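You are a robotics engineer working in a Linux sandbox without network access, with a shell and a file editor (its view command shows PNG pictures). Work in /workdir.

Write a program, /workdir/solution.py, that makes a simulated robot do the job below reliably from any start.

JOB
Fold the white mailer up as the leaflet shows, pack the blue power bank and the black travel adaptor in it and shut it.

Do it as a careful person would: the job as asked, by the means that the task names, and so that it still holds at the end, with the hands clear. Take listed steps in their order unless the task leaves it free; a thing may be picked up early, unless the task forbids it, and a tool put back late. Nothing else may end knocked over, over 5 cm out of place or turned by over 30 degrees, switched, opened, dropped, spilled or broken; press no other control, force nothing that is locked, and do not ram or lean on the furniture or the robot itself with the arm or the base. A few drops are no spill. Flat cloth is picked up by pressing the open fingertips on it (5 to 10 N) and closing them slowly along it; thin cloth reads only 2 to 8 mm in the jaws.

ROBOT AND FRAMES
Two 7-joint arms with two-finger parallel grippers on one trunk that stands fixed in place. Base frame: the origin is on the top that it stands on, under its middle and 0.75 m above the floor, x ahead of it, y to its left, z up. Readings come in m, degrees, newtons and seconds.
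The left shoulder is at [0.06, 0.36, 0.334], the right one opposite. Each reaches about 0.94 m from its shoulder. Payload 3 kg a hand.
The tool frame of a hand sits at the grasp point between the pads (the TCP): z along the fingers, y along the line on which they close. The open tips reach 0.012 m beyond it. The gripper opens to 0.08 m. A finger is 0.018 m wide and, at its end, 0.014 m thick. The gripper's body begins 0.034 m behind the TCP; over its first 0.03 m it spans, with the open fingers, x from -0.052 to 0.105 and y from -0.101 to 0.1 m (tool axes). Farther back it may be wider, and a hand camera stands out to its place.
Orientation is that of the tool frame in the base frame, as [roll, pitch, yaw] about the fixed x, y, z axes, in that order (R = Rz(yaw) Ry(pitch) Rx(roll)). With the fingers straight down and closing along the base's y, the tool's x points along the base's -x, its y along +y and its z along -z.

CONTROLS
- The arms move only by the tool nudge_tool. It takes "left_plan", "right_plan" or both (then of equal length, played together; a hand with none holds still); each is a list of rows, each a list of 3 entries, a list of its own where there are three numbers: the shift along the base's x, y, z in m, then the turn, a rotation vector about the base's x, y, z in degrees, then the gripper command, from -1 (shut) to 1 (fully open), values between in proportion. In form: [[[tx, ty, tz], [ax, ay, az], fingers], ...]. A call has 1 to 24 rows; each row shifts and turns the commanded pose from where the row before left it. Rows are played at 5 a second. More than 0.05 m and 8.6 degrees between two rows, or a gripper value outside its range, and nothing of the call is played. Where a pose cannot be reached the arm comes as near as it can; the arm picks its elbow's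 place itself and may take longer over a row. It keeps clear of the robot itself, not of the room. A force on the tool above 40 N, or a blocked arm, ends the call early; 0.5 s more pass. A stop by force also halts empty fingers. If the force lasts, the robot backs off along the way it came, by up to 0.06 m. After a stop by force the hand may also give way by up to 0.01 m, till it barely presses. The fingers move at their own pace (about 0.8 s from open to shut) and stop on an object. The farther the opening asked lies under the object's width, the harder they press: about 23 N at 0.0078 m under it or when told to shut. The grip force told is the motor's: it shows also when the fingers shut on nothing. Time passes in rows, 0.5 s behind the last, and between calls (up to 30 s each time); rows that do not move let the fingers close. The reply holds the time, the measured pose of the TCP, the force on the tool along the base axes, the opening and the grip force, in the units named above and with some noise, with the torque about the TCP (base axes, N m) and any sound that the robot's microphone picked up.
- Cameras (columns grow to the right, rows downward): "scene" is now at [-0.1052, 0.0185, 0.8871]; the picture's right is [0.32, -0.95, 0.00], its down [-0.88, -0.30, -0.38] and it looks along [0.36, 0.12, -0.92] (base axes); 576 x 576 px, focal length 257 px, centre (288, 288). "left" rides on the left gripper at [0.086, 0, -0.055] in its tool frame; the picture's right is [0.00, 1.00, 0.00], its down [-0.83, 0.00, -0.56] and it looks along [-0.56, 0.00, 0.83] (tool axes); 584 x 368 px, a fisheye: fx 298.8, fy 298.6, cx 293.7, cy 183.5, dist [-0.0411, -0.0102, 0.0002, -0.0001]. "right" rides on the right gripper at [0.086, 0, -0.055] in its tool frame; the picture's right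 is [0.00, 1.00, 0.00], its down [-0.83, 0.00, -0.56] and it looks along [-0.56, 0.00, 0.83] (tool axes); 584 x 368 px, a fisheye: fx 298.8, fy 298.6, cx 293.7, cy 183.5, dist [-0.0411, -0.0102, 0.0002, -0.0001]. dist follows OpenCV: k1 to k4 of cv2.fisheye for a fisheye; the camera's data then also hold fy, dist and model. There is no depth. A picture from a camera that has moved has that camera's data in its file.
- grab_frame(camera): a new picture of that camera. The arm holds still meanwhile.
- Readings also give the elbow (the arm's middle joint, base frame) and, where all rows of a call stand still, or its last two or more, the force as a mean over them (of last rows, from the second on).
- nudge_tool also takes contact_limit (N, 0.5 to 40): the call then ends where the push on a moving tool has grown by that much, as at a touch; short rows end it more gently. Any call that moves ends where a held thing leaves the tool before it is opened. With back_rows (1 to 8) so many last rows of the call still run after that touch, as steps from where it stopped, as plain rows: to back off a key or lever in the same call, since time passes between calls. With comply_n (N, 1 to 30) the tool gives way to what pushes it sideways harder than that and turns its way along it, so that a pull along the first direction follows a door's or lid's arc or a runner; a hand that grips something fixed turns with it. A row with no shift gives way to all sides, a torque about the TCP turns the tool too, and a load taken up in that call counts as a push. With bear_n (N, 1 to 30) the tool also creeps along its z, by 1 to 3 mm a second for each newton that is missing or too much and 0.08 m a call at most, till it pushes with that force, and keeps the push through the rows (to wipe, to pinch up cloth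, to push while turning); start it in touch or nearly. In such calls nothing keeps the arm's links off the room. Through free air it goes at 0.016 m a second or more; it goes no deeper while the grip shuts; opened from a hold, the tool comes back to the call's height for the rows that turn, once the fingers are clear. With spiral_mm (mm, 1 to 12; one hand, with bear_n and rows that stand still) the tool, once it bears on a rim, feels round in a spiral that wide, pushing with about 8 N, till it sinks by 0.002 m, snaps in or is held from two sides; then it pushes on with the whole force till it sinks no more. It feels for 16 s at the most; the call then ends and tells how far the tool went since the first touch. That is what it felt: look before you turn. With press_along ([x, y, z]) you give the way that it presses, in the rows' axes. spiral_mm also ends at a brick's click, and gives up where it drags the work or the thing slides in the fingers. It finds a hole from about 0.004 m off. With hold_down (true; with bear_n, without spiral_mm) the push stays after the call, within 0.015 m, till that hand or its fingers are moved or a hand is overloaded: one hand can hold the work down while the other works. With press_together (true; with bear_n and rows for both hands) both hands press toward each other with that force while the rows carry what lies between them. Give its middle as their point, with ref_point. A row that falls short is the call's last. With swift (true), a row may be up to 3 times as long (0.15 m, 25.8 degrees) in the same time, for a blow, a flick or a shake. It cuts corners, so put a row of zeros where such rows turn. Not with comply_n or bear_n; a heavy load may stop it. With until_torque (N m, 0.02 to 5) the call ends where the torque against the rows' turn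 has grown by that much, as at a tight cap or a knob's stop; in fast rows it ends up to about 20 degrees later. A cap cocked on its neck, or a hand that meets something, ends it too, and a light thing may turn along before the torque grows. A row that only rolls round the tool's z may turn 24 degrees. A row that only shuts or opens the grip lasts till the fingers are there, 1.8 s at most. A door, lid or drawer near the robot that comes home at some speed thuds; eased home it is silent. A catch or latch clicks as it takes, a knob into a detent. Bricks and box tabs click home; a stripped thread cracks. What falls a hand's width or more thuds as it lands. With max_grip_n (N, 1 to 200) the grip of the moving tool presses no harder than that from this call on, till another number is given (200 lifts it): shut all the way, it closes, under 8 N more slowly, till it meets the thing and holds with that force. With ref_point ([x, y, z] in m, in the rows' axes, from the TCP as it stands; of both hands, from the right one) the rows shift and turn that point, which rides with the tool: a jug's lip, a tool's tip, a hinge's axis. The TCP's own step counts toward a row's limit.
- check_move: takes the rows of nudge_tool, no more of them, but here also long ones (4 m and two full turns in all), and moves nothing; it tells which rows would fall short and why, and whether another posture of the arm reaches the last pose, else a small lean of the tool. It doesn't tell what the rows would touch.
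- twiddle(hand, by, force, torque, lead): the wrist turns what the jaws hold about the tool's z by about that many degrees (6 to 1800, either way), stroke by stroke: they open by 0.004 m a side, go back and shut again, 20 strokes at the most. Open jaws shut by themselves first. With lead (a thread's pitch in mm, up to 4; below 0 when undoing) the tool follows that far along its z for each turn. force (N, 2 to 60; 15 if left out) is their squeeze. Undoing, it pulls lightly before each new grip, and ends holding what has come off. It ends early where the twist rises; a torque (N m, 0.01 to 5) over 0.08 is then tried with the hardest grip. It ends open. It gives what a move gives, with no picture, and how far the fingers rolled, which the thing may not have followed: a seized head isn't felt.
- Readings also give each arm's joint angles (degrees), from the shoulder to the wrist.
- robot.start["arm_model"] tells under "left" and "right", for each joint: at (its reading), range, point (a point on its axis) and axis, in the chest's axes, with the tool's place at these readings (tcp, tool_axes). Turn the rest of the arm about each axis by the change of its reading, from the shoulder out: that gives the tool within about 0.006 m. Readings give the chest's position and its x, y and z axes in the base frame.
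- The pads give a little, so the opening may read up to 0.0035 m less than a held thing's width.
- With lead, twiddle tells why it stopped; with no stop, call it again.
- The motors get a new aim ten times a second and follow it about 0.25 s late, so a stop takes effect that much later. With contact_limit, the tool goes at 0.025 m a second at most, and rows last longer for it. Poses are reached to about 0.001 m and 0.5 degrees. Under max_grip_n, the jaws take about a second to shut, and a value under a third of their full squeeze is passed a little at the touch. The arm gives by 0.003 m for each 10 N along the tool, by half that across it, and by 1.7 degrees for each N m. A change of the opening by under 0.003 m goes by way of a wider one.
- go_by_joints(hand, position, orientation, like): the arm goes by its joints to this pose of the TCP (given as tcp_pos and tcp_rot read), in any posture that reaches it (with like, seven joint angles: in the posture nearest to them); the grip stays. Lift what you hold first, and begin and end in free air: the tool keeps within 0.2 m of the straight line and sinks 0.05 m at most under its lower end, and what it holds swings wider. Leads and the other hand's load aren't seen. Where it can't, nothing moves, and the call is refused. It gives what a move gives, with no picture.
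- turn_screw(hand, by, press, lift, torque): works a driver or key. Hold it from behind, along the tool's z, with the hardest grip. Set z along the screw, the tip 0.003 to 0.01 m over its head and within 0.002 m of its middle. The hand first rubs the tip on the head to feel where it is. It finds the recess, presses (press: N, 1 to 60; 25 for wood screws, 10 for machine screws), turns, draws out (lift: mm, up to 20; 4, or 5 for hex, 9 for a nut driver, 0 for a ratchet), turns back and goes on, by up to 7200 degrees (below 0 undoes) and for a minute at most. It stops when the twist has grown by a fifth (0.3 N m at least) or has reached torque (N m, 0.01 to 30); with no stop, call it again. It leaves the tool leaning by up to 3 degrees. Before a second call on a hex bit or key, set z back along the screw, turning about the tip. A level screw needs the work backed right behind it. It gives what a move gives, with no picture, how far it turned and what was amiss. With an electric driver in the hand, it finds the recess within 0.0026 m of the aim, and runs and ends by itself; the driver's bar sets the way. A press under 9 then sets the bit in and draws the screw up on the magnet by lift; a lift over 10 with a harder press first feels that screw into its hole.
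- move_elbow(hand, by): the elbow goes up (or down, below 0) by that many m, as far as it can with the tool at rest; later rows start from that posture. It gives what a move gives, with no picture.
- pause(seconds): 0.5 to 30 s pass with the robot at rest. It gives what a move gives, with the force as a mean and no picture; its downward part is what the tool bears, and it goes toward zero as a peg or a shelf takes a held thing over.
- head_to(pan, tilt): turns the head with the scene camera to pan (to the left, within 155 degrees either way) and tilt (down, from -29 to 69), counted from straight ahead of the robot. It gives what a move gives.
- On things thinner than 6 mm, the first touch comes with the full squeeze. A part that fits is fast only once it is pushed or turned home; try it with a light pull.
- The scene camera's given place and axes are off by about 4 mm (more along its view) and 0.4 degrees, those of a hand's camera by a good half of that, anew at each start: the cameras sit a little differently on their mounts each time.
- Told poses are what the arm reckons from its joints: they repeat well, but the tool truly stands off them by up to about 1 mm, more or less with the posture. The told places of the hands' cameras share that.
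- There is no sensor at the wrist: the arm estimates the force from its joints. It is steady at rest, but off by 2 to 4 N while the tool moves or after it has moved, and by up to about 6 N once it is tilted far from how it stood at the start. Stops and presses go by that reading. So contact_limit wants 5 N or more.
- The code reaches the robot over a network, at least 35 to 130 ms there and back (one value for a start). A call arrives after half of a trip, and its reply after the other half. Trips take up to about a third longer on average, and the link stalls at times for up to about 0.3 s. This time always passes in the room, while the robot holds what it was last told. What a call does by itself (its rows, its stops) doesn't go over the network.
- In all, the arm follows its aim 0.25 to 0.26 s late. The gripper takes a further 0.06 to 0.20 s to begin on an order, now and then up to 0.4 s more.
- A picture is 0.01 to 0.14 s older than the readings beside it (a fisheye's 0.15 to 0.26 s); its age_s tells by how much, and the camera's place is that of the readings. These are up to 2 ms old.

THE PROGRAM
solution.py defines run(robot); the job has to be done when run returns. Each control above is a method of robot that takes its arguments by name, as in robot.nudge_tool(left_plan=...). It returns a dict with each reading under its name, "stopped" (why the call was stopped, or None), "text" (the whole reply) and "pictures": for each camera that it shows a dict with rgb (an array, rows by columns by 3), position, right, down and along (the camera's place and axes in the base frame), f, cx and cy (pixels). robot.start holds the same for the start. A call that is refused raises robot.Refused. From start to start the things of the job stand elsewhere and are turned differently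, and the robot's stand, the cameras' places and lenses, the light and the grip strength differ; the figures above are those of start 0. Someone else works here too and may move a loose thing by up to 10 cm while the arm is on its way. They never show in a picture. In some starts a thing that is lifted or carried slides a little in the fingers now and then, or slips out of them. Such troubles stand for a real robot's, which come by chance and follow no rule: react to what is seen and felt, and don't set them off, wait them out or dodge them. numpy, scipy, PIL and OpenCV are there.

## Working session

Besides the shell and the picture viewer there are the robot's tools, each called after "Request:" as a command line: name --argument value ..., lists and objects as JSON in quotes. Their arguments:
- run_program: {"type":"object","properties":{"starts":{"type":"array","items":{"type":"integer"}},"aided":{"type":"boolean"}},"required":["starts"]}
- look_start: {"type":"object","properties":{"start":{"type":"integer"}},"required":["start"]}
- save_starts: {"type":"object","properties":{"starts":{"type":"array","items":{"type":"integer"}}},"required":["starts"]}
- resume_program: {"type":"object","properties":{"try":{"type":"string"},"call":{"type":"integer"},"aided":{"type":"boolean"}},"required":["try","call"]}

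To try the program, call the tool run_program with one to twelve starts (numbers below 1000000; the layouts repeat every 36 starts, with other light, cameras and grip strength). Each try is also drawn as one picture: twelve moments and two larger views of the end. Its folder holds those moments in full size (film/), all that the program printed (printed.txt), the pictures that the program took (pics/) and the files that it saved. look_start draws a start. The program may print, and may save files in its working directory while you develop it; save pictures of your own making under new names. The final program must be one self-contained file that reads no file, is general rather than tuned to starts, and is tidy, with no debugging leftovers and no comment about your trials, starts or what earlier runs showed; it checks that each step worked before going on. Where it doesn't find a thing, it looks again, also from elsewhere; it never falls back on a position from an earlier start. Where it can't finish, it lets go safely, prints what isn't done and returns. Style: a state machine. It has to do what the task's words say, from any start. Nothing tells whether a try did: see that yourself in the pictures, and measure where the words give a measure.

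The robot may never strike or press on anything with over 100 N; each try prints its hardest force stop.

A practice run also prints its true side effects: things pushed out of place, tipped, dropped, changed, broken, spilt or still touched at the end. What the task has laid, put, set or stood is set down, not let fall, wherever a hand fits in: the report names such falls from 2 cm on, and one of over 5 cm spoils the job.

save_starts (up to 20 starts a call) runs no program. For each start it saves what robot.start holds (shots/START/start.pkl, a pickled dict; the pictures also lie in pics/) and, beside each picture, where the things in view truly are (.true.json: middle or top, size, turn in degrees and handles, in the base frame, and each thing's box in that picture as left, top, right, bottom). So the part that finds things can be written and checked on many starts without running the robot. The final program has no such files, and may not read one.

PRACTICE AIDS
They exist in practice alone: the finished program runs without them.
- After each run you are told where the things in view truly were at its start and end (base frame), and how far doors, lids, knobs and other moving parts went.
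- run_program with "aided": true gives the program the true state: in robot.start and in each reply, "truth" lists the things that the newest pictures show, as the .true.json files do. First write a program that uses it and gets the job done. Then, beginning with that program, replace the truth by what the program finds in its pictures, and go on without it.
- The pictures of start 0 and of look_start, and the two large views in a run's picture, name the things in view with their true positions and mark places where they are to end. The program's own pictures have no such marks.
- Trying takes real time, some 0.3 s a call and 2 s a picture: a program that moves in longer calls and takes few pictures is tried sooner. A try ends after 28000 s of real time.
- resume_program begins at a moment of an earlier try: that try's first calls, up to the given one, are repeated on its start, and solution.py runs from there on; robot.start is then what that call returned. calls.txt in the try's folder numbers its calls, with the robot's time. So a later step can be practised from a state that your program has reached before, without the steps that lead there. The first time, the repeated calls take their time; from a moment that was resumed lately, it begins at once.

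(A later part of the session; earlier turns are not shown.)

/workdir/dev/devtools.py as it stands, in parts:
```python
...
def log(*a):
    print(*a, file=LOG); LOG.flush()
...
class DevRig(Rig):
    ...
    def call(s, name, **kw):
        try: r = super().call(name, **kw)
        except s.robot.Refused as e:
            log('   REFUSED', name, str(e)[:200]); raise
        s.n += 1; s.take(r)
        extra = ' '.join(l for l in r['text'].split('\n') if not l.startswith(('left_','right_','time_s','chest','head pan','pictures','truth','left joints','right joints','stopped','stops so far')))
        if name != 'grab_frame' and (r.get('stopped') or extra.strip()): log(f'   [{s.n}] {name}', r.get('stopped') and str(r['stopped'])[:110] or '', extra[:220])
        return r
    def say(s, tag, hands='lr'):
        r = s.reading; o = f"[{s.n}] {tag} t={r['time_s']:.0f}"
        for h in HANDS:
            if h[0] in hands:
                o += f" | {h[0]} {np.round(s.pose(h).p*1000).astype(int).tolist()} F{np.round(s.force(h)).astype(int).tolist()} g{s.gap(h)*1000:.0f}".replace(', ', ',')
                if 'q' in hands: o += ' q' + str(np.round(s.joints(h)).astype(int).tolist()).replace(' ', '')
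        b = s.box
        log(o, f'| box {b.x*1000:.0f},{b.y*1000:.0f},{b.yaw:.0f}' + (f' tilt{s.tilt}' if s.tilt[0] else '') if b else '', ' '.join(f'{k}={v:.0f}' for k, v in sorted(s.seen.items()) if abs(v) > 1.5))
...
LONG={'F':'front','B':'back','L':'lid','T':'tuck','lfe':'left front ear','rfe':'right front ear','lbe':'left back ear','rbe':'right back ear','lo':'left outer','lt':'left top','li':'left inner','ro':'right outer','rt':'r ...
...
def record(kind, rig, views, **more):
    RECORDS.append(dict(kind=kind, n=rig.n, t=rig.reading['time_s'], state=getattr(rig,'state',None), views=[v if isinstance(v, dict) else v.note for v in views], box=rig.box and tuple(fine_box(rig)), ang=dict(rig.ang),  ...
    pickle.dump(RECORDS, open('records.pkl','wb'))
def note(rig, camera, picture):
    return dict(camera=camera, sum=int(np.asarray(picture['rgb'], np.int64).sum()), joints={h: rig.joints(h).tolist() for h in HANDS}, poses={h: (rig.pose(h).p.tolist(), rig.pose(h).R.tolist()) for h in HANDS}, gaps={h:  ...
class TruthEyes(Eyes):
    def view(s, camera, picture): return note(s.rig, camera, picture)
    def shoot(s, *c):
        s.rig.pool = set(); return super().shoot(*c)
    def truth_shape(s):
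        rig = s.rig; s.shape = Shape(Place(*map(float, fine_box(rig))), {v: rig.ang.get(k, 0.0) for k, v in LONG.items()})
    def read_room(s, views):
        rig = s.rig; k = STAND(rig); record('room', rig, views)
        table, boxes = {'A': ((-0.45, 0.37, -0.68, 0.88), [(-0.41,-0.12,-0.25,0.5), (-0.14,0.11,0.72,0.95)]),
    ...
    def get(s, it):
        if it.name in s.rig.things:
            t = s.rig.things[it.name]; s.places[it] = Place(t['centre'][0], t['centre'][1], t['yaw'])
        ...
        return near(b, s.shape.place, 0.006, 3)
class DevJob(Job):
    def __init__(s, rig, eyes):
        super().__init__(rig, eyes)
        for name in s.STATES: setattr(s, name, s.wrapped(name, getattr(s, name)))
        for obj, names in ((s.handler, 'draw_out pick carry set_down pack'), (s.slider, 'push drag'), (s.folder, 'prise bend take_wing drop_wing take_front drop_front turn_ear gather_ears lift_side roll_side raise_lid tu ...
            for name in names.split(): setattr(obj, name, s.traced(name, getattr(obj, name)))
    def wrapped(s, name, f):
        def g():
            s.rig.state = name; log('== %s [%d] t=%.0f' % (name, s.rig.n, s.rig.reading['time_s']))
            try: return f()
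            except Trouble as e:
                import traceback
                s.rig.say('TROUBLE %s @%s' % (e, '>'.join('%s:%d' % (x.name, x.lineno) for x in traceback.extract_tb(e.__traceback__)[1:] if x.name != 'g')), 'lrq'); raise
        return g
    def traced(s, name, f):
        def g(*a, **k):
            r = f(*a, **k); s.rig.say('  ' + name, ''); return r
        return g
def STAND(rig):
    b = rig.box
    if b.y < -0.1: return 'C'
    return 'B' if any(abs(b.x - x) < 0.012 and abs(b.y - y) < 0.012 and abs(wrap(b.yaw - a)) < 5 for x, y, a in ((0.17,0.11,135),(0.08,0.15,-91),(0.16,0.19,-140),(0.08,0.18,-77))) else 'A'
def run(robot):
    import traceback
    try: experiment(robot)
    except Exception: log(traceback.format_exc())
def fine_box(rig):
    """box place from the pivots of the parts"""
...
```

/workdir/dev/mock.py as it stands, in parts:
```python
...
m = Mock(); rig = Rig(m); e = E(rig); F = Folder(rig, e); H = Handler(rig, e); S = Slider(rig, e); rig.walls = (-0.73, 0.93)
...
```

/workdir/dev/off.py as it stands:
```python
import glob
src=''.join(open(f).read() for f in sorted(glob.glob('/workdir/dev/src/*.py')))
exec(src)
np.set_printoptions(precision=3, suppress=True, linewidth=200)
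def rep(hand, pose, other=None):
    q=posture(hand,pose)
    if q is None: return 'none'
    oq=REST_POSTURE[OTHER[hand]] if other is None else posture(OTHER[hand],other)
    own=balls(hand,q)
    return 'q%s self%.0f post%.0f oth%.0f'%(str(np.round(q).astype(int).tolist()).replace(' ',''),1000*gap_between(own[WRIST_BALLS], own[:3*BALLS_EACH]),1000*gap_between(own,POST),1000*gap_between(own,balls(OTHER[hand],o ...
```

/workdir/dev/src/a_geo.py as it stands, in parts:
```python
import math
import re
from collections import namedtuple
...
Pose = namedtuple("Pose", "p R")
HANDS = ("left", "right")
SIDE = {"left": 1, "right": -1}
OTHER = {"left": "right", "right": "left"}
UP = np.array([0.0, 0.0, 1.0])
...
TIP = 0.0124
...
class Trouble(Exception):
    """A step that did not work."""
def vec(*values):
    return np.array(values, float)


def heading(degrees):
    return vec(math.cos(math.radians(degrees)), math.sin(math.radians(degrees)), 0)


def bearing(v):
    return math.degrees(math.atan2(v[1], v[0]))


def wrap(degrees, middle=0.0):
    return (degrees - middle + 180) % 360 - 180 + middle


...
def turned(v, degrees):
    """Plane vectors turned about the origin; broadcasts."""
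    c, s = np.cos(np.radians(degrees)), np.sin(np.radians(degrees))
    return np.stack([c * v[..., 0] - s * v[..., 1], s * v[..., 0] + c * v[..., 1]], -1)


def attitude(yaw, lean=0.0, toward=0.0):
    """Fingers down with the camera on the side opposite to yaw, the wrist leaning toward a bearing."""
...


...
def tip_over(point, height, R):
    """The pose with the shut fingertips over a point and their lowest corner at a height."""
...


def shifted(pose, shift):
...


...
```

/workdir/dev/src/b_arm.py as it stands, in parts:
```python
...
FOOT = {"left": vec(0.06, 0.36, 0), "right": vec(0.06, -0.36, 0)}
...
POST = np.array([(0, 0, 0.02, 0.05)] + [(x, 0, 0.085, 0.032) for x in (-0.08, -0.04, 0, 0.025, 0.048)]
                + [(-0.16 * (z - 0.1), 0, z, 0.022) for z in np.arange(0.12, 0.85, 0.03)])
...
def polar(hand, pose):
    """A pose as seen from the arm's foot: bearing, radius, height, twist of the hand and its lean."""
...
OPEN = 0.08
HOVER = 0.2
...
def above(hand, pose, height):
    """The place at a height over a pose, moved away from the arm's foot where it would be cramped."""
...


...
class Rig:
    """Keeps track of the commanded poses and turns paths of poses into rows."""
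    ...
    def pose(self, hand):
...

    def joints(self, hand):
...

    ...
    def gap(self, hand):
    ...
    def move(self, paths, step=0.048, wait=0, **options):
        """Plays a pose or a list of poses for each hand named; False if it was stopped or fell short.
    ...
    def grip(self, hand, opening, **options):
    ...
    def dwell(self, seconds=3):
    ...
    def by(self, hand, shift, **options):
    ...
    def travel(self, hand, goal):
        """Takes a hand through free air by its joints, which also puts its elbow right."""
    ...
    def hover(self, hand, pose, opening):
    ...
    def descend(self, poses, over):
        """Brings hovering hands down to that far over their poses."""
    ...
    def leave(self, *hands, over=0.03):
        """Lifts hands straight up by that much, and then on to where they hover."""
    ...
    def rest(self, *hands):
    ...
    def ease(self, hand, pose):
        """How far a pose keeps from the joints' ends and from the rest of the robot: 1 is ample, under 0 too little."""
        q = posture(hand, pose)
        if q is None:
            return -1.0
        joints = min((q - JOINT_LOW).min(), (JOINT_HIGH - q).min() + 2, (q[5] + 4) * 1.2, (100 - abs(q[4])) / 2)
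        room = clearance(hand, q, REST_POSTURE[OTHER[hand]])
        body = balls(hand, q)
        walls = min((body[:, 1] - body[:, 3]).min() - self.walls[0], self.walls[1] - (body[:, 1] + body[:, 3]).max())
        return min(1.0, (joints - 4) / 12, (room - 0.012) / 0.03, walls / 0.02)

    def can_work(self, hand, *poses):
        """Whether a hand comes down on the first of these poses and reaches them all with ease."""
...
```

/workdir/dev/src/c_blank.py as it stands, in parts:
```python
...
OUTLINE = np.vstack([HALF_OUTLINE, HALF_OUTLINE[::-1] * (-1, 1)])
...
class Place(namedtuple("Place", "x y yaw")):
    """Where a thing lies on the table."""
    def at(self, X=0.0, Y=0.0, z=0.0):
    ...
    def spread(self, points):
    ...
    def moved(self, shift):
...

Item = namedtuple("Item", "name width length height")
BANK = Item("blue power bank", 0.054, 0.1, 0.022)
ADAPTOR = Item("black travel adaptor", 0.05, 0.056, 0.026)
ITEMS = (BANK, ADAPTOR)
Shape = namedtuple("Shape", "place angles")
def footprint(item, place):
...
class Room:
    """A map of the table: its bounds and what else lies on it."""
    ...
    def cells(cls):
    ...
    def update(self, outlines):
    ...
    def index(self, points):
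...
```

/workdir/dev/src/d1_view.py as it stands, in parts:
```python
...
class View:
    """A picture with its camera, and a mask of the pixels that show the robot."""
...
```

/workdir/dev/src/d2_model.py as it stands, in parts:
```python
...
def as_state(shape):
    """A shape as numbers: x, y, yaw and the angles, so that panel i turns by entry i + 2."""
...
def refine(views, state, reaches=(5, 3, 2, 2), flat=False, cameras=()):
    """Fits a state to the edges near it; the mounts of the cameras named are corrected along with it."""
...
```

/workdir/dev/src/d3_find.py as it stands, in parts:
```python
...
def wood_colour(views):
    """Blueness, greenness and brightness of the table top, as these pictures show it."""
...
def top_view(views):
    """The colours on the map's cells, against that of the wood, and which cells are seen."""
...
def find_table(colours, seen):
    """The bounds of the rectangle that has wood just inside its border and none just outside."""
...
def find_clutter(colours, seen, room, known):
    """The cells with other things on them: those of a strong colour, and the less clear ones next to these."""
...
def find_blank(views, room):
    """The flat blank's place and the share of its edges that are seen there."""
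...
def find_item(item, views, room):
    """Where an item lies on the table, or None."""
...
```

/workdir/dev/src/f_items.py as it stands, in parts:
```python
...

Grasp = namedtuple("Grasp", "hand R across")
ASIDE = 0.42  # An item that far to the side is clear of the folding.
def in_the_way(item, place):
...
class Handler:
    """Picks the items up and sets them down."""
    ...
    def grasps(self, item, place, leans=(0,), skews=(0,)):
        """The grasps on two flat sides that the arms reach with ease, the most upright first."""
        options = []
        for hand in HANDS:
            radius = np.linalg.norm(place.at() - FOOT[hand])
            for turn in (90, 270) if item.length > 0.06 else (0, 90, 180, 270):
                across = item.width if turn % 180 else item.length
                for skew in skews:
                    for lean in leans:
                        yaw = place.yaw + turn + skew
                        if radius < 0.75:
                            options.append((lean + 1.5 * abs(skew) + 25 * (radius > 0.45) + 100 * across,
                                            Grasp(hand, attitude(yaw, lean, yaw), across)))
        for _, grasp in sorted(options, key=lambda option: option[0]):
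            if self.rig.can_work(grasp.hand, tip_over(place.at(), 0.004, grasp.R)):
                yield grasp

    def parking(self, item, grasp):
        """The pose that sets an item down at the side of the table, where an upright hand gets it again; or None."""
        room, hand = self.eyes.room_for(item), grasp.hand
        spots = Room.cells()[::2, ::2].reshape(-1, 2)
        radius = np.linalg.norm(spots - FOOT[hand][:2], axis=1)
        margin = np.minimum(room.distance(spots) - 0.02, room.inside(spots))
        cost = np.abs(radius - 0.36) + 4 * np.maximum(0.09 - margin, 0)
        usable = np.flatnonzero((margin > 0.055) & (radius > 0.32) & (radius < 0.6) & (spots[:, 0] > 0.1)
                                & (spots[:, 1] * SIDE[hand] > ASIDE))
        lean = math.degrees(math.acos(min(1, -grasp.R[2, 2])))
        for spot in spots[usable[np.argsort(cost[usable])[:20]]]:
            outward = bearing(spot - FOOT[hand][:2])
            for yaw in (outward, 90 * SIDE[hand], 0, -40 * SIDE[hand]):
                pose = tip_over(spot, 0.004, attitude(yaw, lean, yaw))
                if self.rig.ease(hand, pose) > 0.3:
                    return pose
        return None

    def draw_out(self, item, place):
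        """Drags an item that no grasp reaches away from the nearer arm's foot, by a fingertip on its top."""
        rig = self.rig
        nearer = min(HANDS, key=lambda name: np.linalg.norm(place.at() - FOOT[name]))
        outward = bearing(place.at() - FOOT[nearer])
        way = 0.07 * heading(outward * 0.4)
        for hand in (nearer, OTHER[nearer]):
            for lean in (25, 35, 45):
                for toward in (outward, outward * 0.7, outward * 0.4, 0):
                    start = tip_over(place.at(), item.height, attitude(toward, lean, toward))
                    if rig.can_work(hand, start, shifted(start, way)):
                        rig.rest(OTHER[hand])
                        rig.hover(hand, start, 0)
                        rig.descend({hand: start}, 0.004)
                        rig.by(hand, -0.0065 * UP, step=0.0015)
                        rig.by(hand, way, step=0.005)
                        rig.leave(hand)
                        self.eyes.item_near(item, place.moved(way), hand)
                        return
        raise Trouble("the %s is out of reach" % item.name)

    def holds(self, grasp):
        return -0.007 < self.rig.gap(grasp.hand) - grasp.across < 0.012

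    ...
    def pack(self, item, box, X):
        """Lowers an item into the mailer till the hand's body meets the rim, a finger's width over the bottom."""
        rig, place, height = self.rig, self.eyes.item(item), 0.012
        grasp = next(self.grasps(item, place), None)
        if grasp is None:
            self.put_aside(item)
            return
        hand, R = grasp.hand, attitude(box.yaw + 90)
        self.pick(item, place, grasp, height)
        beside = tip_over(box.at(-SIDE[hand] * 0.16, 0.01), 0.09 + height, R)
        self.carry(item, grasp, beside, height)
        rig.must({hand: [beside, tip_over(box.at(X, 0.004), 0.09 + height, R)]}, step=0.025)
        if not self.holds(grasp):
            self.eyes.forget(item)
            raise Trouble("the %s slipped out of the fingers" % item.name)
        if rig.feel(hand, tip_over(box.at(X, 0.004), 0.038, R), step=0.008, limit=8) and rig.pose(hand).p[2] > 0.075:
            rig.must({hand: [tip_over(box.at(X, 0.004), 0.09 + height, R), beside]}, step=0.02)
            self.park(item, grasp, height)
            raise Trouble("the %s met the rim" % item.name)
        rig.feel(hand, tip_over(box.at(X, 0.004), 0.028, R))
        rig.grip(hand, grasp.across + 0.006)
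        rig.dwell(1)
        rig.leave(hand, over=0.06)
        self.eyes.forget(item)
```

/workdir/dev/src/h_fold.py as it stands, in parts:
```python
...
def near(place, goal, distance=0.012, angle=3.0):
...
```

```bash
cd /workdir; cat > dev/src/e_eyes.py <<'E'


# ---------------------------------------------------------------------------- looking

CAMERAS = ("scene",) + HANDS
FOLDED_OUTLINE = np.array([(-0.095, -0.065), (0.095, -0.065), (0.095, 0.19), (-0.095, 0.19)])
# Places and turns of the left hand, mirrored for the right, from which the cameras take in the whole table.
LOOKOUTS = ((0.42, 0.36, 0.3, 0), (0.42, 0.45, 0.33, 110), (0.36, 0.2, 0.33, -90), (0.42, 0.2, 0.33, -150),
            (0.4, 0.4, 0.38, 60), (0.36, 0.55, 0.3, 30))


def lookout(hand, x, y, z, yaw):
    return above(hand, Pose(vec(x, y * SIDE[hand], 0), attitude(yaw * SIDE[hand])), z)


class Eyes:
    """Takes the pictures and remembers where the things are."""

    def __init__(self, rig):
        self.rig = rig
        self.mounts = {camera: np.zeros(6) for camera in CAMERAS}
        self.woods = {camera: np.zeros(3) for camera in CAMERAS}
        self.room = None
        self.shape = None
        self.places = {}
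        self.views = []
        self.looked = None

    def view(self, camera, picture):
        arms = {hand: (self.rig.joints(hand), self.rig.pose(hand), self.rig.gap(hand)) for hand in HANDS}
        return View(camera, picture, arms, self.mounts[camera], self.woods[camera])

    def shoot(self, *cameras):
        self.rig.dwell(0.5)
        return [self.view(camera, self.rig.call("grab_frame", camera=camera)["pictures"][camera]) for camera in cameras]

    def look_from(self, x, y, z, yaw, middle=0.0, cameras=CAMERAS):
        self.rig.opening.update(left=OPEN, right=OPEN)
        self.rig.move({hand: self.rig.aim[hand] for hand in HANDS})
        self.rig.spread({hand: lookout(hand, x, y + middle * SIDE[hand], z, yaw) for hand in HANDS})
        return self.shoot(*cameras)

    def survey(self):
        """Maps the table and finds the three things."""
        rig = self.rig
        views = [self.view(camera, picture) for camera, picture in rig.robot.start["pictures"].items()
                 if rig.reading is rig.robot.start]
        rig.call("head_to", pan=0, tilt=69)
        views += self.look_from(*LOOKOUTS[1]) + self.look_from(*LOOKOUTS[2])
        self.read_room(views)
        rig.walls = (self.room.table[2] - 0.05, self.room.table[3] + 0.05)

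    def read_room(self, views):
        for camera in CAMERAS:
            self.woods[camera][:] = wood_colour([view for view in views if view.camera == camera])
        colours, seen = top_view(views)
        table = find_table(colours, seen)
        self.room = Room(table, np.zeros(Room.SHAPE, bool))
        if not self.read_blank(views[-3:]):
            self.blank()
        self.read_mounts(views)
        feet = np.vstack([FOOT_BALLS, POST[:1]])
        robot = (np.linalg.norm(Room.cells()[..., None, :] - feet[:, :2], axis=-1) < feet[:, 3] + 0.02).any(-1)
        for _ in range(2):
            self.room.clutter[:] = False
            self.room.update([self.shape.place.spread(OUTLINE)] + [footprint(*pair) for pair in self.places.items()])
            self.room = Room(table, find_clutter(colours, seen, self.room, robot | (self.room.free < 0.03)))
            for item in ITEMS:
                self.read_item(item, views)

    def room_for(self, mover, only_tall=False):
        """The map with all that is in the way of an item or, for None, of the mailer."""
        outlines = [footprint(item, place) for item, place in self.places.items() if item != mover]
        if mover and self.shape.angles["front"] > 45:
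            outlines.append(self.shape.place.spread(FOLDED_OUTLINE))
        elif mover and not only_tall:
            outlines.append(self.shape.place.spread(OUTLINE))
        self.room.update(outlines)
        return self.room

    # ------------------------------------------------------------------------ the items

    def forget(self, item):
        self.places.pop(item, None)

    def read_item(self, item, views):
        place = find_item(item, views, self.room)
        if place:
            self.places[item] = place

    def item(self, item):
        """Where an item lies; it is searched for if that is not known."""
        for where in LOOKOUTS:
            if item not in self.places:
                self.read_item(item, self.look_from(*where))
        if item not in self.places:
            raise Trouble("the %s is not to be seen" % item.name)
        return self.places[item]

    def item_near(self, item, place, hand):
        """Where a hand's camera sees an item, turned as little as may be against the place given."""
        self.forget(item)
        self.read_item(item, self.shoot(hand))
        if item not in self.places:
            raise Trouble("the %s is not where it was" % item.name)
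        seen = self.places[item]
        return seen._replace(yaw=place.yaw + wrap(item.ways * (seen.yaw - place.yaw)) / item.ways)

    def packed(self):
        """The items that the last look shows inside the mailer, with their X in it."""
        return self.read_packed(self.views)

    # ------------------------------------------------------------------------ the mailer

    def expect(self, place):
        self.shape = self.shape._replace(place=place)

    def read_blank(self, views):
        place, share = find_blank(views, self.room)
        if share > 0.6:
            self.shape = Shape(place, FLAT)
        return share > 0.6

    def blank(self):
        """The flat blank's place, wherever it lies; items that show elsewhere than they lay are noted, too."""
        self.rig.rest(*HANDS)
        views = self.shoot("scene")
        if not self.read_blank(views) and not any(self.read_blank(self.look_from(*where)) for where in LOOKOUTS[2:]):
            raise Trouble("the mailer is not to be seen")
        for item, known in self.places.items():
            seen = find_item(item, views, self.room)
            if seen and np.linalg.norm(seen.at() - known.at()) > 0.02:
                self.places[item] = seen
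        return self.shape.place

    def read_mounts(self, views):
        refine(views, as_state(self.shape), (6, 4, 3, 2, 2), flat=True, cameras=CAMERAS)

    def calibrate(self):
        """Finds how the cameras sit on their mounts, from pictures of the flat blank from all sides."""
        views = self.look_from(0.31, 0.15, 0.29, -90)
        for hand in HANDS:
            self.rig.rest(OTHER[hand])
            for where in ((0.25, 0.03, 0.27, -180), (0.2, 0.03, 0.27, -10)):
                self.rig.travel(hand, lookout(hand, *where))
                views += self.shoot(hand)
        self.read_mounts(views)

    def look(self):
        """The mailer's place and the angles of its creases."""
        if self.looked is not self.rig.reading:
            self.views = self.look_from(0.31, 0.15, 0.29, -90, float(np.clip(self.shape.place.y, -0.1, 0.1)))
            self.read_shape(self.views)
            self.looked = self.rig.reading
        return self.shape

    def glance(self, hand):
        """The mailer's shape as it is seen in the midst of the work."""
        self.read_shape(self.shoot("scene", hand))
        return self.shape

    def confirm(self, hand):
        if not self.still_there(self.shoot(hand)):
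            raise Trouble("the mailer lies elsewhere now")
E
python3 - <<'E'
p='/workdir/dev/src/c_blank.py'; s=open(p).read()
s=s.replace('''Item = namedtuple("Item", "name width length height")
BANK = Item("blue power bank", 0.054, 0.1, 0.022)
ADAPTOR = Item("black travel adaptor", 0.05, 0.056, 0.026)''','''Item = namedtuple("Item", "name width length height ways")  # ways: from how many sides it can be gripped
BANK = Item("blue power bank", 0.054, 0.1, 0.022, 2)
ADAPTOR = Item("black travel adaptor", 0.05, 0.056, 0.026, 4)''')
open(p,'w').write(s)
p='/workdir/dev/src/f_items.py'; s=open(p).read()
s=s.replace('Grasp = namedtuple("Grasp", "hand R across")','Grasp = namedtuple("Grasp", "hand R")')
s=s.replace('''            for turn in (90, 270) if item.length > 0.06 else (0, 90, 180, 270):
                across = item.width if turn % 180 else item.length
''','''            for turn in range(90, 450, 360 // item.ways):
''')
s=s.replace('''25 * (radius > 0.45) + 100 * across,
                                            Grasp(hand, attitude(yaw, lean, yaw), across)))''','''25 * (radius > 0.45) - turn % 180 / 90,
                                            Grasp(hand, attitude(yaw, lean, yaw))))''')
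s=s.replace("return -0.007 < self.rig.gap(grasp.hand) - grasp.across < 0.012","return 0.043 < self.rig.gap(grasp.hand) < 0.067")
s=s.replace("rig.grip(hand, grasp.across + 0.006)","rig.grip(hand, rig.gap(hand) + 0.008)")
open(p,'w').write(s)
p='/workdir/dev/devtools.py'; s=open(p).read()
a=s.index('class TruthEyes'); b=s.index('class DevJob')
s=s[:a]+'''def perr(p, x, y, yaw, ways=1): return '%.1f,%.1f,%.1f' % (1000 * (p.x - x), 1000 * (p.y - y), wrap(ways * (p.yaw - yaw)) / ways)
class LogEyes(Eyes):
    """real perception, recorded"""
    def view(s, camera, picture):
        v = super().view(camera, picture); v.note = note(s.rig, camera, picture); return v
    def shoot(s, *c):
        s.rig.pool = set(); return super().shoot(*c)
    def rec(s, kind, views, **more):
        record(kind, s.rig, views, mounts={**{c: m.copy() for c, m in s.mounts.items()}, **{'w' + c: m.copy() for c, m in s.woods.items()}}, before=s.shape and as_state(s.shape), table=s.room and s.room.table, **more)
    def read_room(s, views):
        s.rec('room', views); s.quiet = True; super().read_room(views); s.quiet = False; log('  table', np.round(s.room.table, 3)); pickle.dump(s.room.clutter, open('clutter.pkl', 'wb'))
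        for it in ITEMS: s.tell(it)
    quiet = False
    def tell(s, it):
        t = s.rig.things.get(it.name); p = s.places.get(it)
        log('  item', it.name[:5], p and '%.3f,%.3f,%.0f' % p, t and p and 'err ' + perr(p, *t['centre'][:2], t['yaw'], it.ways), t and (t['centre'][2] > 0.015 or t['centre'][2] < 0.01 or t['tilt']) and t or '')
    def read_item(s, it, views):
        super().read_item(it, views)
        if not s.quiet: s.rec('item', views, item=it.name); s.tell(it)
    def read_blank(s, views):
        s.rec('blank', views); ok = super().read_blank(views)
        log('[%d] blank t=%.0f' % (s.rig.n, s.rig.reading['time_s']), ok and '%.3f,%.3f,%.1f' % s.shape.place, ok and s.rig.box and 'err ' + perr(s.shape.place, *fine_box(s.rig))); return ok
    def read_mounts(s, views):
        if not s.quiet: s.rec('mounts', views)
        super().read_mounts(views)
class TruthEyes(LogEyes):
    def truth_shape(s):
        rig = s.rig; s.shape = Shape(Place(*map(float, fine_box(rig))), {v: rig.ang.get(k, 0.0) for k, v in LONG.items()})
    def read_packed(s, views):
        out = {}
        for it in ITEMS:
            t = s.rig.things.get(it.name); b = s.shape.place
            X, Y = turned(vec(*t['centre'][:2]) - (b.x, b.y), -b.yaw)
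            if abs(X) < 0.08 and abs(Y) < 0.06: out[it] = X; log('  packed', it.name[:5], '%.3f %.3f' % (X, Y), t['centre'][2], t['yaw'], t['tilt'])
        return out
    def read_shape(s, views):
        s.rec('shape', views); s.truth_shape(); s.rig.seen = dict(s.rig.ang); s.rig.say('SHAPE', '')
    def still_there(s, views):
        s.rec('confirm', views); b = s.rig.box
        return near(b, s.shape.place, 0.006, 3)
'''+s[b:]
a=s.index('def STAND'); b=s.index('def run(robot)'); s=s[:a]+s[b:]
open(p,'w').write(s)
E
cat dev/mock.py | head -30; cat dev/titems.py | head -40
```

```text
import os, pickle, sys
os.makedirs('/workdir/tmp/mock', exist_ok=True); os.chdir('/workdir/tmp/mock')
exec(open('/workdir/solution.py').read())
class Mock:
    class Refused(Exception): pass
    def __init__(s):
        s.P = {h: rest_pose(h) for h in HANDS}; s.g = {h: 0.08 for h in HANDS}; s.t = 0; s.hold = 0.003; s.worst = {}; s.start = s.reply(); s.start['pictures'] = {}; s.tag = ''
    def reply(s, stopped=None):
        r = dict(time_s=s.t, stopped=stopped, text='', pictures={})
        for h in HANDS:
            q = posture(h, s.P[h])
            if q is None: print('   UNREACHABLE', s.tag, h, s.P[h].p); q = REST_POSTURE[h]
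            r[h + '_tcp_pos'] = s.P[h].p.tolist(); r[h + '_tcp_rot'] = Rotation.from_matrix(s.P[h].R).as_euler('xyz', degrees=True).tolist()
            r[h + '_joint angles'] = q.tolist(); r[h + '_contact_force'] = [0, 0, 0]; r[h + '_finger_gap'] = s.g[h]; r[h + '_grip_force'] = 0
        if hasattr(s, 'tag'):
            for h in HANDS:
                c = clearance(h, vec(*r[h + '_joint angles']), vec(*r[OTHER[h] + '_joint angles'])); s.worst[s.tag] = min(s.worst.get(s.tag, 1), round(c, 3))
        return r
    def nudge_tool(s, left_plan=None, right_plan=None, **o):
        for h, plan in (('left', left_plan), ('right', right_plan)):
            for sh, tu, f in plan or []:
                assert np.linalg.norm(sh) <= 0.05 and np.linalg.norm(tu) <= 8.6 and len(plan) <= 24
                s.P[h] = Pose(s.P[h].p + sh, about(np.array(tu), 1) @ s.P[h].R); s.g[h] = max((f + 1) * 0.04, s.hold)
        s.t += 0.2 * len(left_plan or right_plan) + 0.6
        return s.reply('stopped in row 1' if o.get('contact_limit') == 5 else None)
    def go_by_joints(s, hand, position, orientation, like):
        s.P[hand] = Pose(vec(*position), Rotation.from_euler('xyz', orientation, degrees=True).as_matrix()); s.t += 2.3; return s.reply()
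    def pause(s, seconds): s.t += seconds; return s.reply()
    def head_to(s, **k): return s.reply()
class E:
import glob,json,time
for f in ('a_geo','b_arm'): exec(open(f'/workdir/dev/src/{f}.py').read())
class R_:
    ease=Rig.ease
rig=R_()
def grasps(c,yaw,sizes,height):
    out=[]
    for hand in HANDS:
        r=np.linalg.norm((c-FOOT[hand])[:2])
        if r>0.75: continue
        for k,w in enumerate(sizes):
            if w>0.06: continue
            for flip in (0,180):
                for skew in (0,-18,18):
                    for lean in (0,14,28,40):
                        psi=yaw+90*k+90+flip+skew
                        out.append((lean+1.5*abs(skew)+(25 if r>0.42 else 0),hand,psi,lean,skew))
    for cost,hand,psi,lean,skew in sorted(out):
        R=attitude(psi,lean,psi); p=tip_over(c,0.004,R); e=rig.ease(hand,p)
        if e>0.3:
            e2=rig.ease(hand,shifted(p,0.06*UP))
            if e2>0.3: return hand,lean,skew,round(e,1),round(e2,1),posture(hand,p).round().astype(int).tolist()
for s in range(36):
    T={}
    for f in glob.glob(f'/workdir/shots/{s}/pics/*.true.json'):
        d=json.load(open(f)); d=d['things'] if isinstance(d,dict) else d
        for t in d: T[t['name']]=t
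    o=[]; t0=time.time()
    for n in ('blue power bank','black travel adaptor'):
        t=T[n]; o.append(grasps(vec(*t['centre']),t['yaw'],t['size'][:2],t['size'][2]))
    print(s,*o,round(time.time()-t0,1))
print(T['blue power bank'],T['black travel adaptor'])
```

```bash
cd /workdir; cat > dev/tlay.py <<'E'
exec(open('/workdir/dev/per.py').read())
import sys
class Rb:
    class Refused(Exception): pass
ims=[]
for st in range(36):
    rb=Rb(); rb.start=pickle.load(open('/workdir/shots/%d/start.pkl'%st,'rb')); rig=Rig(rb); eyes=Eyes(rig)
    T={}
    for f in glob.glob(f'/workdir/shots/{st}/pics/*.true.json'):
        d=json.load(open(f)); d=d['things'] if isinstance(d,dict) else d
        for t in d: T[t['name']]=t
    V=[eyes.view(c,p) for c,p in rb.start['pictures'].items()]
    w=wood_colour([v for v in V if v.camera=='scene'])
    import builtins
    wc=wood_colour; wood_colour=lambda views: w
    b=T['white mailer']; bp=Place(*b['centre'][:2],b['yaw']); miss=[]
    def fake(): eyes.shape=Shape(bp,FLAT); miss.append('BLANK')
    eyes.blank=fake
    eyes.read_room(V); wood_colour=wc
    rig.walls=(eyes.room.table[2]-0.05,eyes.room.table[3]+0.05)
    o=['%d'%st,str(np.round(eyes.room.table[1:3],2))]+miss
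    if not miss and not near(eyes.shape.place,bp,0.01,2): o.append('BADBLANK')
    for it in ITEMS:
        t=T[it.name]; p=Place(*t['centre'][:2],t['yaw'])
        if it in eyes.places and np.linalg.norm(eyes.places[it].at()-p.at())>0.015: o.append('BAD'+it.name[:5])
        eyes.places[it]=p
    h=Handler(rig,eyes)
    for it in ITEMS:
        p=eyes.places[it]; up=next(h.grasps(it,p),None); s='| %s %.2f,%.2f'%(it.name[:3],p.x,p.y)
        if in_the_way(it,p) or up is None:
            g=next((g for g in h.grasps(it,p,(0,14,28,40),(0,-15,15)) if h.parking(it,g)),None)
            if g:
                pk=h.parking(it,g); np_=Place(*(pk.p+pk.R[:,2]*TIP)[:2],bearing(pk.R[:,1])); eyes.places[it]=np_
                s+=' %s l%.0f ->%.2f,%.2f %s'%(g.hand[0],math.degrees(math.acos(min(1,-g.R[2,2]))),np_.x,np_.y,'' if next(h.grasps(it,np_),None) else 'NOREGRASP')
            else:
                class Got(Exception): pass
                def hv(hand,*a): raise Got(hand)
                rig.rest=lambda *a: None; rig.hover=hv
                try: h.draw_out(it,p)
                except Got as e: s+=' DRAW %s'%e+(' (nopark)' if next(h.grasps(it,p,(0,14,28,40),(0,-15,15)),None) else '')
                except Trouble: s+=' NONE'
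        else: s+=' ok '+up.hand[0]
        o.append(s)
    print(*o,flush=True)
E
time python3 dev/tlay.py
```

```text
0 [ 0.4  -0.56] | blu 0.15,-0.18 l l40 ->0.18,0.70 NOREGRASP | bla 0.31,0.60 l l14 ->0.30,0.62 NOREGRASP
1 [ 0.74 -0.98] | blu 0.07,0.13 DRAW right | bla 0.22,-0.56 r l28 ->0.36,-0.56 NOREGRASP
2 [ 0.4  -0.57] | blu 0.19,-0.15 l l0 ->0.10,0.74  | bla 0.24,0.61 l l14 ->0.26,0.66 NOREGRASP
3 [ 0.74 -0.57] | blu 0.23,0.54 l l28 ->0.26,0.66 NOREGRASP | bla 0.08,-0.22 NONE
4 [ 0.4  -0.57] | blu 0.16,-0.16 l l0 ->0.30,0.70  | bla 0.24,0.56 l l28 ->0.34,0.56 NOREGRASP
5 [ 0.4  -0.68] | blu 0.21,-0.25 r l40 ->0.30,-0.58 NOREGRASP | bla 0.33,0.42 l l14 ->0.26,0.66 NOREGRASP
6 [ 0.4  -0.56] | blu 0.15,-0.16 l l0 ->0.10,0.74  | bla 0.23,0.60 l l14 ->0.26,0.66 NOREGRASP
7 [ 0.4  -0.56] | blu 0.26,-0.16 l l0 ->0.26,0.70  | bla 0.22,0.56 l l28 ->0.32,0.56 NOREGRASP
8 [ 0.4  -0.56] | blu 0.24,-0.15 l l0 ->0.28,0.74  | bla 0.20,0.62 l l14 ->0.32,0.58 NOREGRASP
9 [ 0.74 -0.58] | blu 0.26,0.55 l l28 ->0.36,0.56 NOREGRASP | bla 0.26,-0.17 l l0 ->0.16,0.72 
10 [ 0.4  -0.56] | blu 0.19,-0.15 l l0 ->0.30,0.66  | bla 0.18,0.56 l l28 ->0.18,0.68 NOREGRASP
11 [ 0.4  -0.46] | blu 0.26,-0.10 l l0 ->0.30,0.70  | bla 0.16,0.67 l l14 ->0.14,0.68 NOREGRASP
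12 [ 0.4  -0.86] BADblack | blu 0.18,-0.21 l l0 ->0.34,0.62  | bla 0.25,0.56 DRAW left (nopark)
13 [ 0.4  -0.56] | blu 0.17,-0.20 l l40 ->0.26,0.74  | bla 0.23,0.60 l l14 ->0.32,0.62 NOREGRASP
14 [ 0.4  -0.56] | blu 0.25,-0.15 l l0 ->0.28,0.66  | bla 0.14,0.60 l l28 ->0.24,0.82 
15 [ 0.4  -0.51] | blu 0.26,-0.16 l l0 ->0.28,0.76  | bla 0.26,0.61 l l14 ->0.32,0.62 NOREGRASP
16 [ 0.42 -0.48] | blu 0.31,-0.06 l l0 ->0.18,0.72  | bla 0.03,0.70 l l14 ->0.32,0.66 
17 [ 0.36 -0.57] | blu 0.20,-0.17 l l0 ->0.22,0.70  | bla 0.27,0.54 l l14 ->0.18,0.86 
18 [ 0.36 -0.62] | blu 0.16,-0.20 DRAW right (nopark) | bla 0.24,0.54 l l28 ->0.26,0.66 NOREGRASP
19 [ 0.34 -0.51] | blu 0.25,-0.12 l l0 ->0.22,0.70  | bla 0.00,0.64 l l14 ->0.20,0.88 
20 [ 0.4  -0.55] | blu 0.15,-0.17 l l28 ->0.10,0.72 NOREGRASP | bla 0.26,0.58 l l14 ->0.26,0.66 NOREGRASP
21 [ 0.36 -0.51] | blu 0.15,-0.13 l l14 ->0.20,0.74  | bla 0.15,0.61 l l28 ->0.28,0.62 NOREGRASP
22 [ 0.4  -0.57] | blu 0.15,-0.15 l l0 ->0.18,0.72  | bla 0.33,0.62 l l14 ->0.30,0.62 NOREGRASP
23 [ 0.4  -0.46] | blu 0.15,-0.04 l l28 ->0.30,0.60 NOREGRASP | bla 0.18,0.72 ok l
24 [ 0.74 -0.57] | blu 0.12,0.57 DRAW left | bla 0.09,-0.17 r l40 ->0.56,-0.44 
25 [ 0.4  -0.77] | blu 0.26,-0.37 r l40 ->0.26,-0.66 NOREGRASP | bla 0.26,0.40 l l40 ->0.28,0.64 NOREGRASP
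26 [ 0.4  -0.68] | blu 0.26,-0.28 r l40 ->0.30,-0.58 NOREGRASP | bla 0.31,0.38 l l28 ->0.26,0.66 NOREGRASP
27 [ 0.74 -0.58] | blu 0.06,0.62 l l28 ->0.26,0.66 NOREGRASP | bla 0.15,-0.17 l l0 ->0.10,0.74 
28 [ 0.4  -0.57] | blu 0.30,-0.17 r l14 ->0.34,-0.52 NOREGRASP | bla 0.18,0.55 l l28 ->0.26,0.66 NOREGRASP
29 [ 0.4  -0.48] BADblack | blu 0.09,-0.14 DRAW left | bla 0.19,0.66 l l14 ->0.26,0.66 NOREGRASP
30 [ 0.4  -0.48] | blu 0.22,-0.10 l l0 ->0.30,0.78  | bla 0.21,0.67 l l14 ->0.16,0.68 NOREGRASP
31 [ 0.4  -0.56] | blu 0.08,-0.15 l l40 ->0.30,0.62 NOREGRASP | bla 0.16,0.59 l l28 ->0.22,0.74 
32 [ 0.4  -0.48] | blu 0.29,-0.06 l l0 ->0.30,0.72  | bla 0.17,0.66 l l14 ->0.12,0.70 NOREGRASP
33 [ 0.4  -0.56] | blu 0.16,-0.19 l l0 ->0.30,0.66  | bla 0.18,0.58 l l28 ->0.34,0.52 NOREGRASP
34 [ 0.4  -0.58] | blu 0.18,-0.18 l l14 ->0.18,0.70 NOREGRASP | bla 0.30,0.57 l l14 ->0.30,0.62 NOREGRASP
35 [ 0.4  -0.52] | blu 0.15,-0.14 l l0 ->0.30,0.66  | bla 0.17,0.64 l l14 ->0.18,0.70 NOREGRASP
real	0m41.099s
user	0m38.632s
sys	0m0.686s
```

```bash
cd /workdir; cat > tmp/t7.py <<'E'
exec(open('/workdir/dev/per.py').read())
class Rb: pass
rb=Rb(); rb.start=pickle.load(open('/workdir/shots/0/start.pkl','rb')); rig=Rig(rb); rig.walls=(-2,2)
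for r in (0.27,0.3,0.33,0.36,0.39,0.42):
    o=[]
    for tw in range(-210,150,30):
        p=tip_over(FOOT['left']+r*heading(50),0.004,attitude(50+tw))
        o.append('%d:%.1f/%.1f'%(tw,rig.ease('left',p),min(rig.ease('left',x) for x in (above('left',p,HOVER),shifted(p,0.06*UP)))))
    print(r,*o); print('   ',rep('left',tip_over(FOOT['left']+r*heading(50),0.004,attitude(50))))
E
python3 tmp/t7.py
```

```text
0.27 -210:-0.9/-1.0 -180:-0.9/-1.0 -150:-0.9/-1.0 -120:-0.9/-1.0 -90:-0.9/-1.0 -60:-0.9/-1.0 -30:-0.9/-1.0 0:-0.9/-1.0 30:-0.9/-1.0 60:-0.9/-1.0 90:-0.9/-1.0 120:-0.9/-1.0
    q[-50,16,0,174,0,-10,0] self72 post243 oth487
0.3 -210:-0.5/-1.0 -180:-0.5/-0.1 -150:-0.5/-0.1 -120:-0.5/-0.1 -90:-0.5/-0.1 -60:-0.5/-0.1 -30:-0.5/-0.1 0:-0.5/-0.1 30:-0.5/-0.1 60:-0.5/-0.1 90:-0.5/-0.1 120:-0.5/-1.0
    q[-50,16,0,169,0,-6,0] self102 post243 oth487
0.33 -210:-0.3/-1.0 -180:-0.1/0.3 -150:-0.1/0.3 -120:-0.1/0.3 -90:-0.1/0.3 -60:-0.1/0.3 -30:-0.1/0.3 0:-0.1/0.3 30:-0.1/0.3 60:-0.1/0.3 90:-0.1/0.3 120:-0.2/-1.0
    q[-50,18,0,165,0,-2,0] self132 post243 oth487
0.36 -210:-0.3/-1.0 -180:0.2/0.8 -150:0.2/0.8 -120:0.2/0.8 -90:0.2/0.8 -60:0.2/0.8 -30:0.2/0.8 0:0.2/0.8 30:0.2/0.8 60:0.2/0.8 90:0.2/0.8 120:-0.2/-1.0
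    q[-50,19,0,160,0,1,0] self161 post243 oth487
0.39 -210:-0.3/-1.0 -180:0.5/1.0 -150:0.5/1.0 -120:0.5/1.0 -90:0.5/1.0 -60:0.5/1.0 -30:0.5/1.0 0:0.5/1.0 30:0.5/1.0 60:0.5/1.0 90:0.5/1.0 120:-0.2/-1.0
    q[-50,21,0,155,0,5,0] self190 post243 oth487
0.42 -210:-0.3/-1.0 -180:0.8/1.0 -150:0.8/1.0 -120:0.8/1.0 -90:0.8/1.0 -60:0.8/1.0 -30:0.8/1.0 0:0.8/1.0 30:0.8/1.0 60:0.8/1.0 90:0.8/1.0 120:-0.2/-1.0
    q[-50,23,0,149,0,8,0] self215 post243 oth487
```

```bash
cd /workdir; python3 - <<'E'
p='/workdir/dev/src/b_arm.py'; s=open(p).read()
s=s.replace("(q[5] + 4) * 1.2","(q[5] + 9) * 1.2")
open(p,'w').write(s)
p='/workdir/dev/src/f_items.py'; s=open(p).read()
s=s.replace("cost = np.abs(radius - 0.36) + 4","cost = np.abs(radius - 0.38) + 4").replace("(margin > 0.055) & (radius > 0.32)","(margin > 0.06) & (radius > 0.345)")
s=s.replace('''                if self.rig.ease(hand, pose) > 0.3:
                    return pose''','''                if self.rig.ease(hand, pose) > 0.3 and self.rig.can_work(hand, tip_over(spot, 0.004, attitude(yaw))):
                    return pose''')
a=s.index("        for hand in (nearer, OTHER[nearer]):"); b=s.index('        raise Trouble("the %s is out of reach"')
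s=s[:a]+'''        slants = [(0, lean) for lean in (25, 35, 45)] + [(turn, lean) for turn in (50, -50, 90, -90) for lean in (15, 25)]
        for (turn, lean), hand, share in itertools.product(slants, (nearer, OTHER[nearer]), (1, 0.7, 0.4, 0)):
            start = tip_over(place.at(), item.height, attitude(share * outward + turn, lean, share * outward))
            if rig.can_work(hand, start, shifted(start, way)):
                rig.rest(OTHER[hand])
                rig.hover(hand, start, 0)
                rig.descend({hand: start}, 0.004)
                rig.by(hand, -0.0065 * UP, step=0.0015)
                rig.by(hand, way, step=0.005)
                rig.leave(hand)
                self.eyes.item_near(item, place.moved(way), hand)
                return
'''+s[b:]
open(p,'w').write(s)
p='/workdir/dev/src/a_geo.py'; s=open(p).read()
s=s.replace("import math\n","import itertools\nimport math\n",1); open(p,'w').write(s)
p='/workdir/dev/tlay.py'; s=open(p).read()
s=s.replace("def hv(hand,*a): raise Got(hand)","def hv(hand,pose,*a): raise Got(hand+str(polar(hand,pose)[3:].round())+rep(hand,pose))")
s=s.replace("o=['%d'%st,str(np.round(eyes.room.table[1:3],2))]+miss","o=['%d'%st]+miss")
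open(p,'w').write(s)
E
python3 dev/tlay.py
```

```text
0 | blu 0.15,-0.18 l l40 ->0.18,0.72  | bla 0.31,0.60 ok l
1 | blu 0.07,0.13 DRAW right[-88.  45.   1.]q[45,36,31,127,39,42,39] self249 post27 oth56 | bla 0.22,-0.56 r l28 ->0.36,-0.58 
2 | blu 0.19,-0.15 l l0 ->0.10,0.74  | bla 0.24,0.61 l l14 ->0.26,0.68 
3 | blu 0.23,0.54 l l28 ->0.18,0.72  | bla 0.08,-0.22 NONE
4 | blu 0.16,-0.16 l l0 ->0.30,0.70  | bla 0.24,0.56 l l28 ->0.30,0.88 
5 | blu 0.21,-0.25 r l40 ->0.32,-0.60  | bla 0.33,0.42 l l14 ->0.26,0.68 
6 | blu 0.15,-0.16 l l0 ->0.10,0.74  | bla 0.23,0.60 l l14 ->0.26,0.68 
7 | blu 0.26,-0.16 l l0 ->0.26,0.70  | bla 0.22,0.56 l l28 ->0.34,0.60 
8 | blu 0.24,-0.15 l l0 ->0.28,0.74  | bla 0.20,0.62 l l14 ->0.34,0.62 
9 | blu 0.26,0.55 l l28 ->0.18,0.72  | bla 0.26,-0.17 l l0 ->0.32,0.64 
10 | blu 0.19,-0.15 l l0 ->0.30,0.66  | bla 0.18,0.56 l l28 ->0.30,0.84 
11 | blu 0.26,-0.10 l l0 ->0.30,0.70  | bla 0.16,0.67 l l14 ->0.16,0.70 
12 BADblack | blu 0.18,-0.21 r l40 ->0.18,-0.72  | bla 0.25,0.56 l l14 ->0.32,0.60 
13 | blu 0.17,-0.20 l l40 ->0.26,0.74  | bla 0.23,0.60 l l14 ->0.34,0.62 
14 | blu 0.25,-0.15 l l0 ->0.30,0.66  | bla 0.14,0.60 l l28 ->0.24,0.80 
15 | blu 0.26,-0.16 l l0 ->0.28,0.76  | bla 0.26,0.61 l l14 ->0.32,0.62 
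16 | blu 0.31,-0.06 l l0 ->0.18,0.72  | bla 0.03,0.70 ok l
17 | blu 0.20,-0.17 l l0 ->0.18,0.72  | bla 0.27,0.54 l l14 ->0.28,0.66 
18 | blu 0.16,-0.20 DRAW left[ 79. -34.   7.]q[50,41,23,111,25,46,49] self333 post139 oth62 (nopark) | bla 0.24,0.54 l l28 ->0.18,0.72 
19 | blu 0.25,-0.12 l l0 ->0.18,0.72  | bla 0.00,0.64 l l14 ->0.28,0.66 
20 | blu 0.15,-0.17 l l28 ->0.18,0.72  | bla 0.26,0.58 l l14 ->0.30,0.64 
21 | blu 0.15,-0.13 l l14 ->0.20,0.74  | bla 0.15,0.61 l l28 ->0.18,0.92 
22 | blu 0.15,-0.15 l l0 ->0.18,0.72  | bla 0.33,0.62 ok l
23 | blu 0.15,-0.04 l l28 ->0.32,0.64  | bla 0.18,0.72 ok l
24 | blu 0.12,0.57 DRAW left[ 0.  0. 35.]q[-74,11,0,162,0,42,0] self90 post243 oth514 | bla 0.09,-0.17 r l40 ->0.56,-0.44 
25 | blu 0.26,-0.37 r l40 ->0.26,-0.68  | bla 0.26,0.40 l l40 ->0.30,0.66 
26 | blu 0.26,-0.28 r l40 ->0.32,-0.60  | bla 0.31,0.38 l l28 ->0.26,0.68 
27 | blu 0.06,0.62 l l28 ->0.18,0.72  | bla 0.15,-0.17 l l0 ->0.30,0.64 
28 | blu 0.30,-0.17 l l0 ->0.26,0.68  | bla 0.18,0.55 l l28 ->0.34,0.58 
29 BADblack | blu 0.09,-0.14 DRAW left[ 86. -35.   3.]q[49,34,28,128,32,36,46] self286 post46 oth54 | bla 0.19,0.66 l l14 ->0.18,0.72 
30 | blu 0.22,-0.10 l l0 ->0.30,0.78  | bla 0.21,0.67 ok l
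31 | blu 0.08,-0.15 l l40 ->0.30,0.66  | bla 0.16,0.59 l l28 ->0.22,0.78 
32 | blu 0.29,-0.06 l l0 ->0.30,0.72  | bla 0.17,0.66 l l14 ->0.12,0.70 
33 | blu 0.16,-0.19 l l0 ->0.30,0.66  | bla 0.18,0.58 l l28 ->0.30,0.84 
34 | blu 0.18,-0.18 l l14 ->0.18,0.72  | bla 0.30,0.57 l l14 ->0.30,0.64 
35 | blu 0.15,-0.14 l l0 ->0.30,0.66  | bla 0.17,0.64 l l14 ->0.18,0.70 
```

```bash
cd /workdir; cat > tmp/t7.py <<'E'
exec(open('/workdir/dev/per.py').read())
class Rb: pass
rb=Rb(); rb.start=pickle.load(open('/workdir/shots/3/start.pkl','rb')); rig=Rig(rb); rig.walls=(-2,2)
c=vec(0.08,-0.22,0); out=[]
for lean in (0,10,20,30,40,50):
    for toward in (20,40,60,80):
        for turn in (0,-30,30,-60,60,90,-90):
            if lean==0 and toward!=80: continue
            p=tip_over(c,0.026,attitude(toward+turn,lean,toward))
            e=[rig.ease('left',x) for x in (p,shifted(p,0.06*UP),above('left',p,HOVER))]
            out.append((round(min(e),2),lean,toward,turn,np.round(e,1).tolist(),rep('left',p)))
for o in sorted(out)[::-1][:12]: print(*o)
E
python3 tmp/t7.py; grep -n "TROUBLE\|REFUSED\|fell short\|reach" runs/067_start3/log.txt | head -8 | cut -c1-330
```

```text
-0.1 50 40 -30 [0.3, 0.5, -0.1] q[17,65,58,131,1,-1,59] self236 post64 oth37
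-0.56 40 40 -30 [-0.1, 0.1, -0.6] q[27,54,52,131,3,0,68] self242 post64 oth23
-0.66 50 20 -30 [-0.5, -0.3, -0.7] q[30,51,48,120,33,27,26] self296 post94 oth11
-0.78 30 60 -30 [-0.4, 0.1, -0.8] q[49,41,34,133,-5,-10,106] self240 post8 oth31
-0.92 20 60 -30 [-0.4, -0.1, -0.9] q[63,35,22,130,4,2,107] self265 post26 oth15
-0.98 30 40 -30 [-0.6, -0.3, -1.0] q[40,43,42,129,7,4,74] self255 post58 oth8
-1.0 50 40 90 [0.4, 0.8, -1.0] q[17,65,58,131,1,-1,-181] self236 post65 oth43
-1.0 50 40 60 [-0.1, -0.2, -1.0] q[17,65,57,131,-3,-1,-207] self233 post65 oth38
-1.0 50 40 30 [-0.3, -0.3, -1.0] q[14,70,55,129,-38,1,-209] self216 post55 oth27
-1.0 50 20 90 [-0.2, -1.0, -1.0] q[26,55,51,121,23,25,-208] self286 post129 oth32
-1.0 50 20 60 [-0.6, -0.3, -1.0] q[14,71,60,122,-18,24,-209] self253 post121 oth10
-1.0 50 20 30 [-1.0, -1.0, -1.0] none
3:   REFUSED go_by_joints it found no way there; nothing moved
4:   [17] nudge_tool  left hand out of reach, approached as far as the arm can: row 23 (row 23: the arm would meet the other arm; short by 0.018 m and 4.0 degrees)
5:[17] TROUBLE a move was stopped or fell short @clear:1414>put_aside:816>pick:767>hover:335>travel:311>swing:331>must:284 t=30 | l [119,-200,208] F[-1,1,1] g80 q[48,12,30,129,50,41,57] | r [420,-360,260] F[-1,0,-1] g80 q[-1,-28,1,158,1,50,0] | box 175,109,135 
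7:   REFUSED go_by_joints it found no way there; nothing moved
10:[29] TROUBLE the fingers did not get the black travel adaptor @clear:1414>put_aside:816>pick:779 t=48 | l [120,-200,209] F[-1,1,0] g80 q[46,12,31,129,49,40,58] | r [420,-360,260] F[0,0,0] g80 q[-1,-28,1,158,1,50,0] | box 175,109,135 
12:   REFUSED go_by_joints it found no way there; nothing moved
15:[41] TROUBLE the fingers did not get the black travel adaptor @clear:1414>put_aside:816>pick:779 t=66 | l [119,-199,208] F[-1,0,0] g80 q[47,12,31,129,50,40,57] | r [420,-360,260] F[-1,-1,0] g80 q[-1,-28,1,158,1,50,0] | box 175,109,135 
17:   REFUSED go_by_joints it found no way there; nothing moved
```

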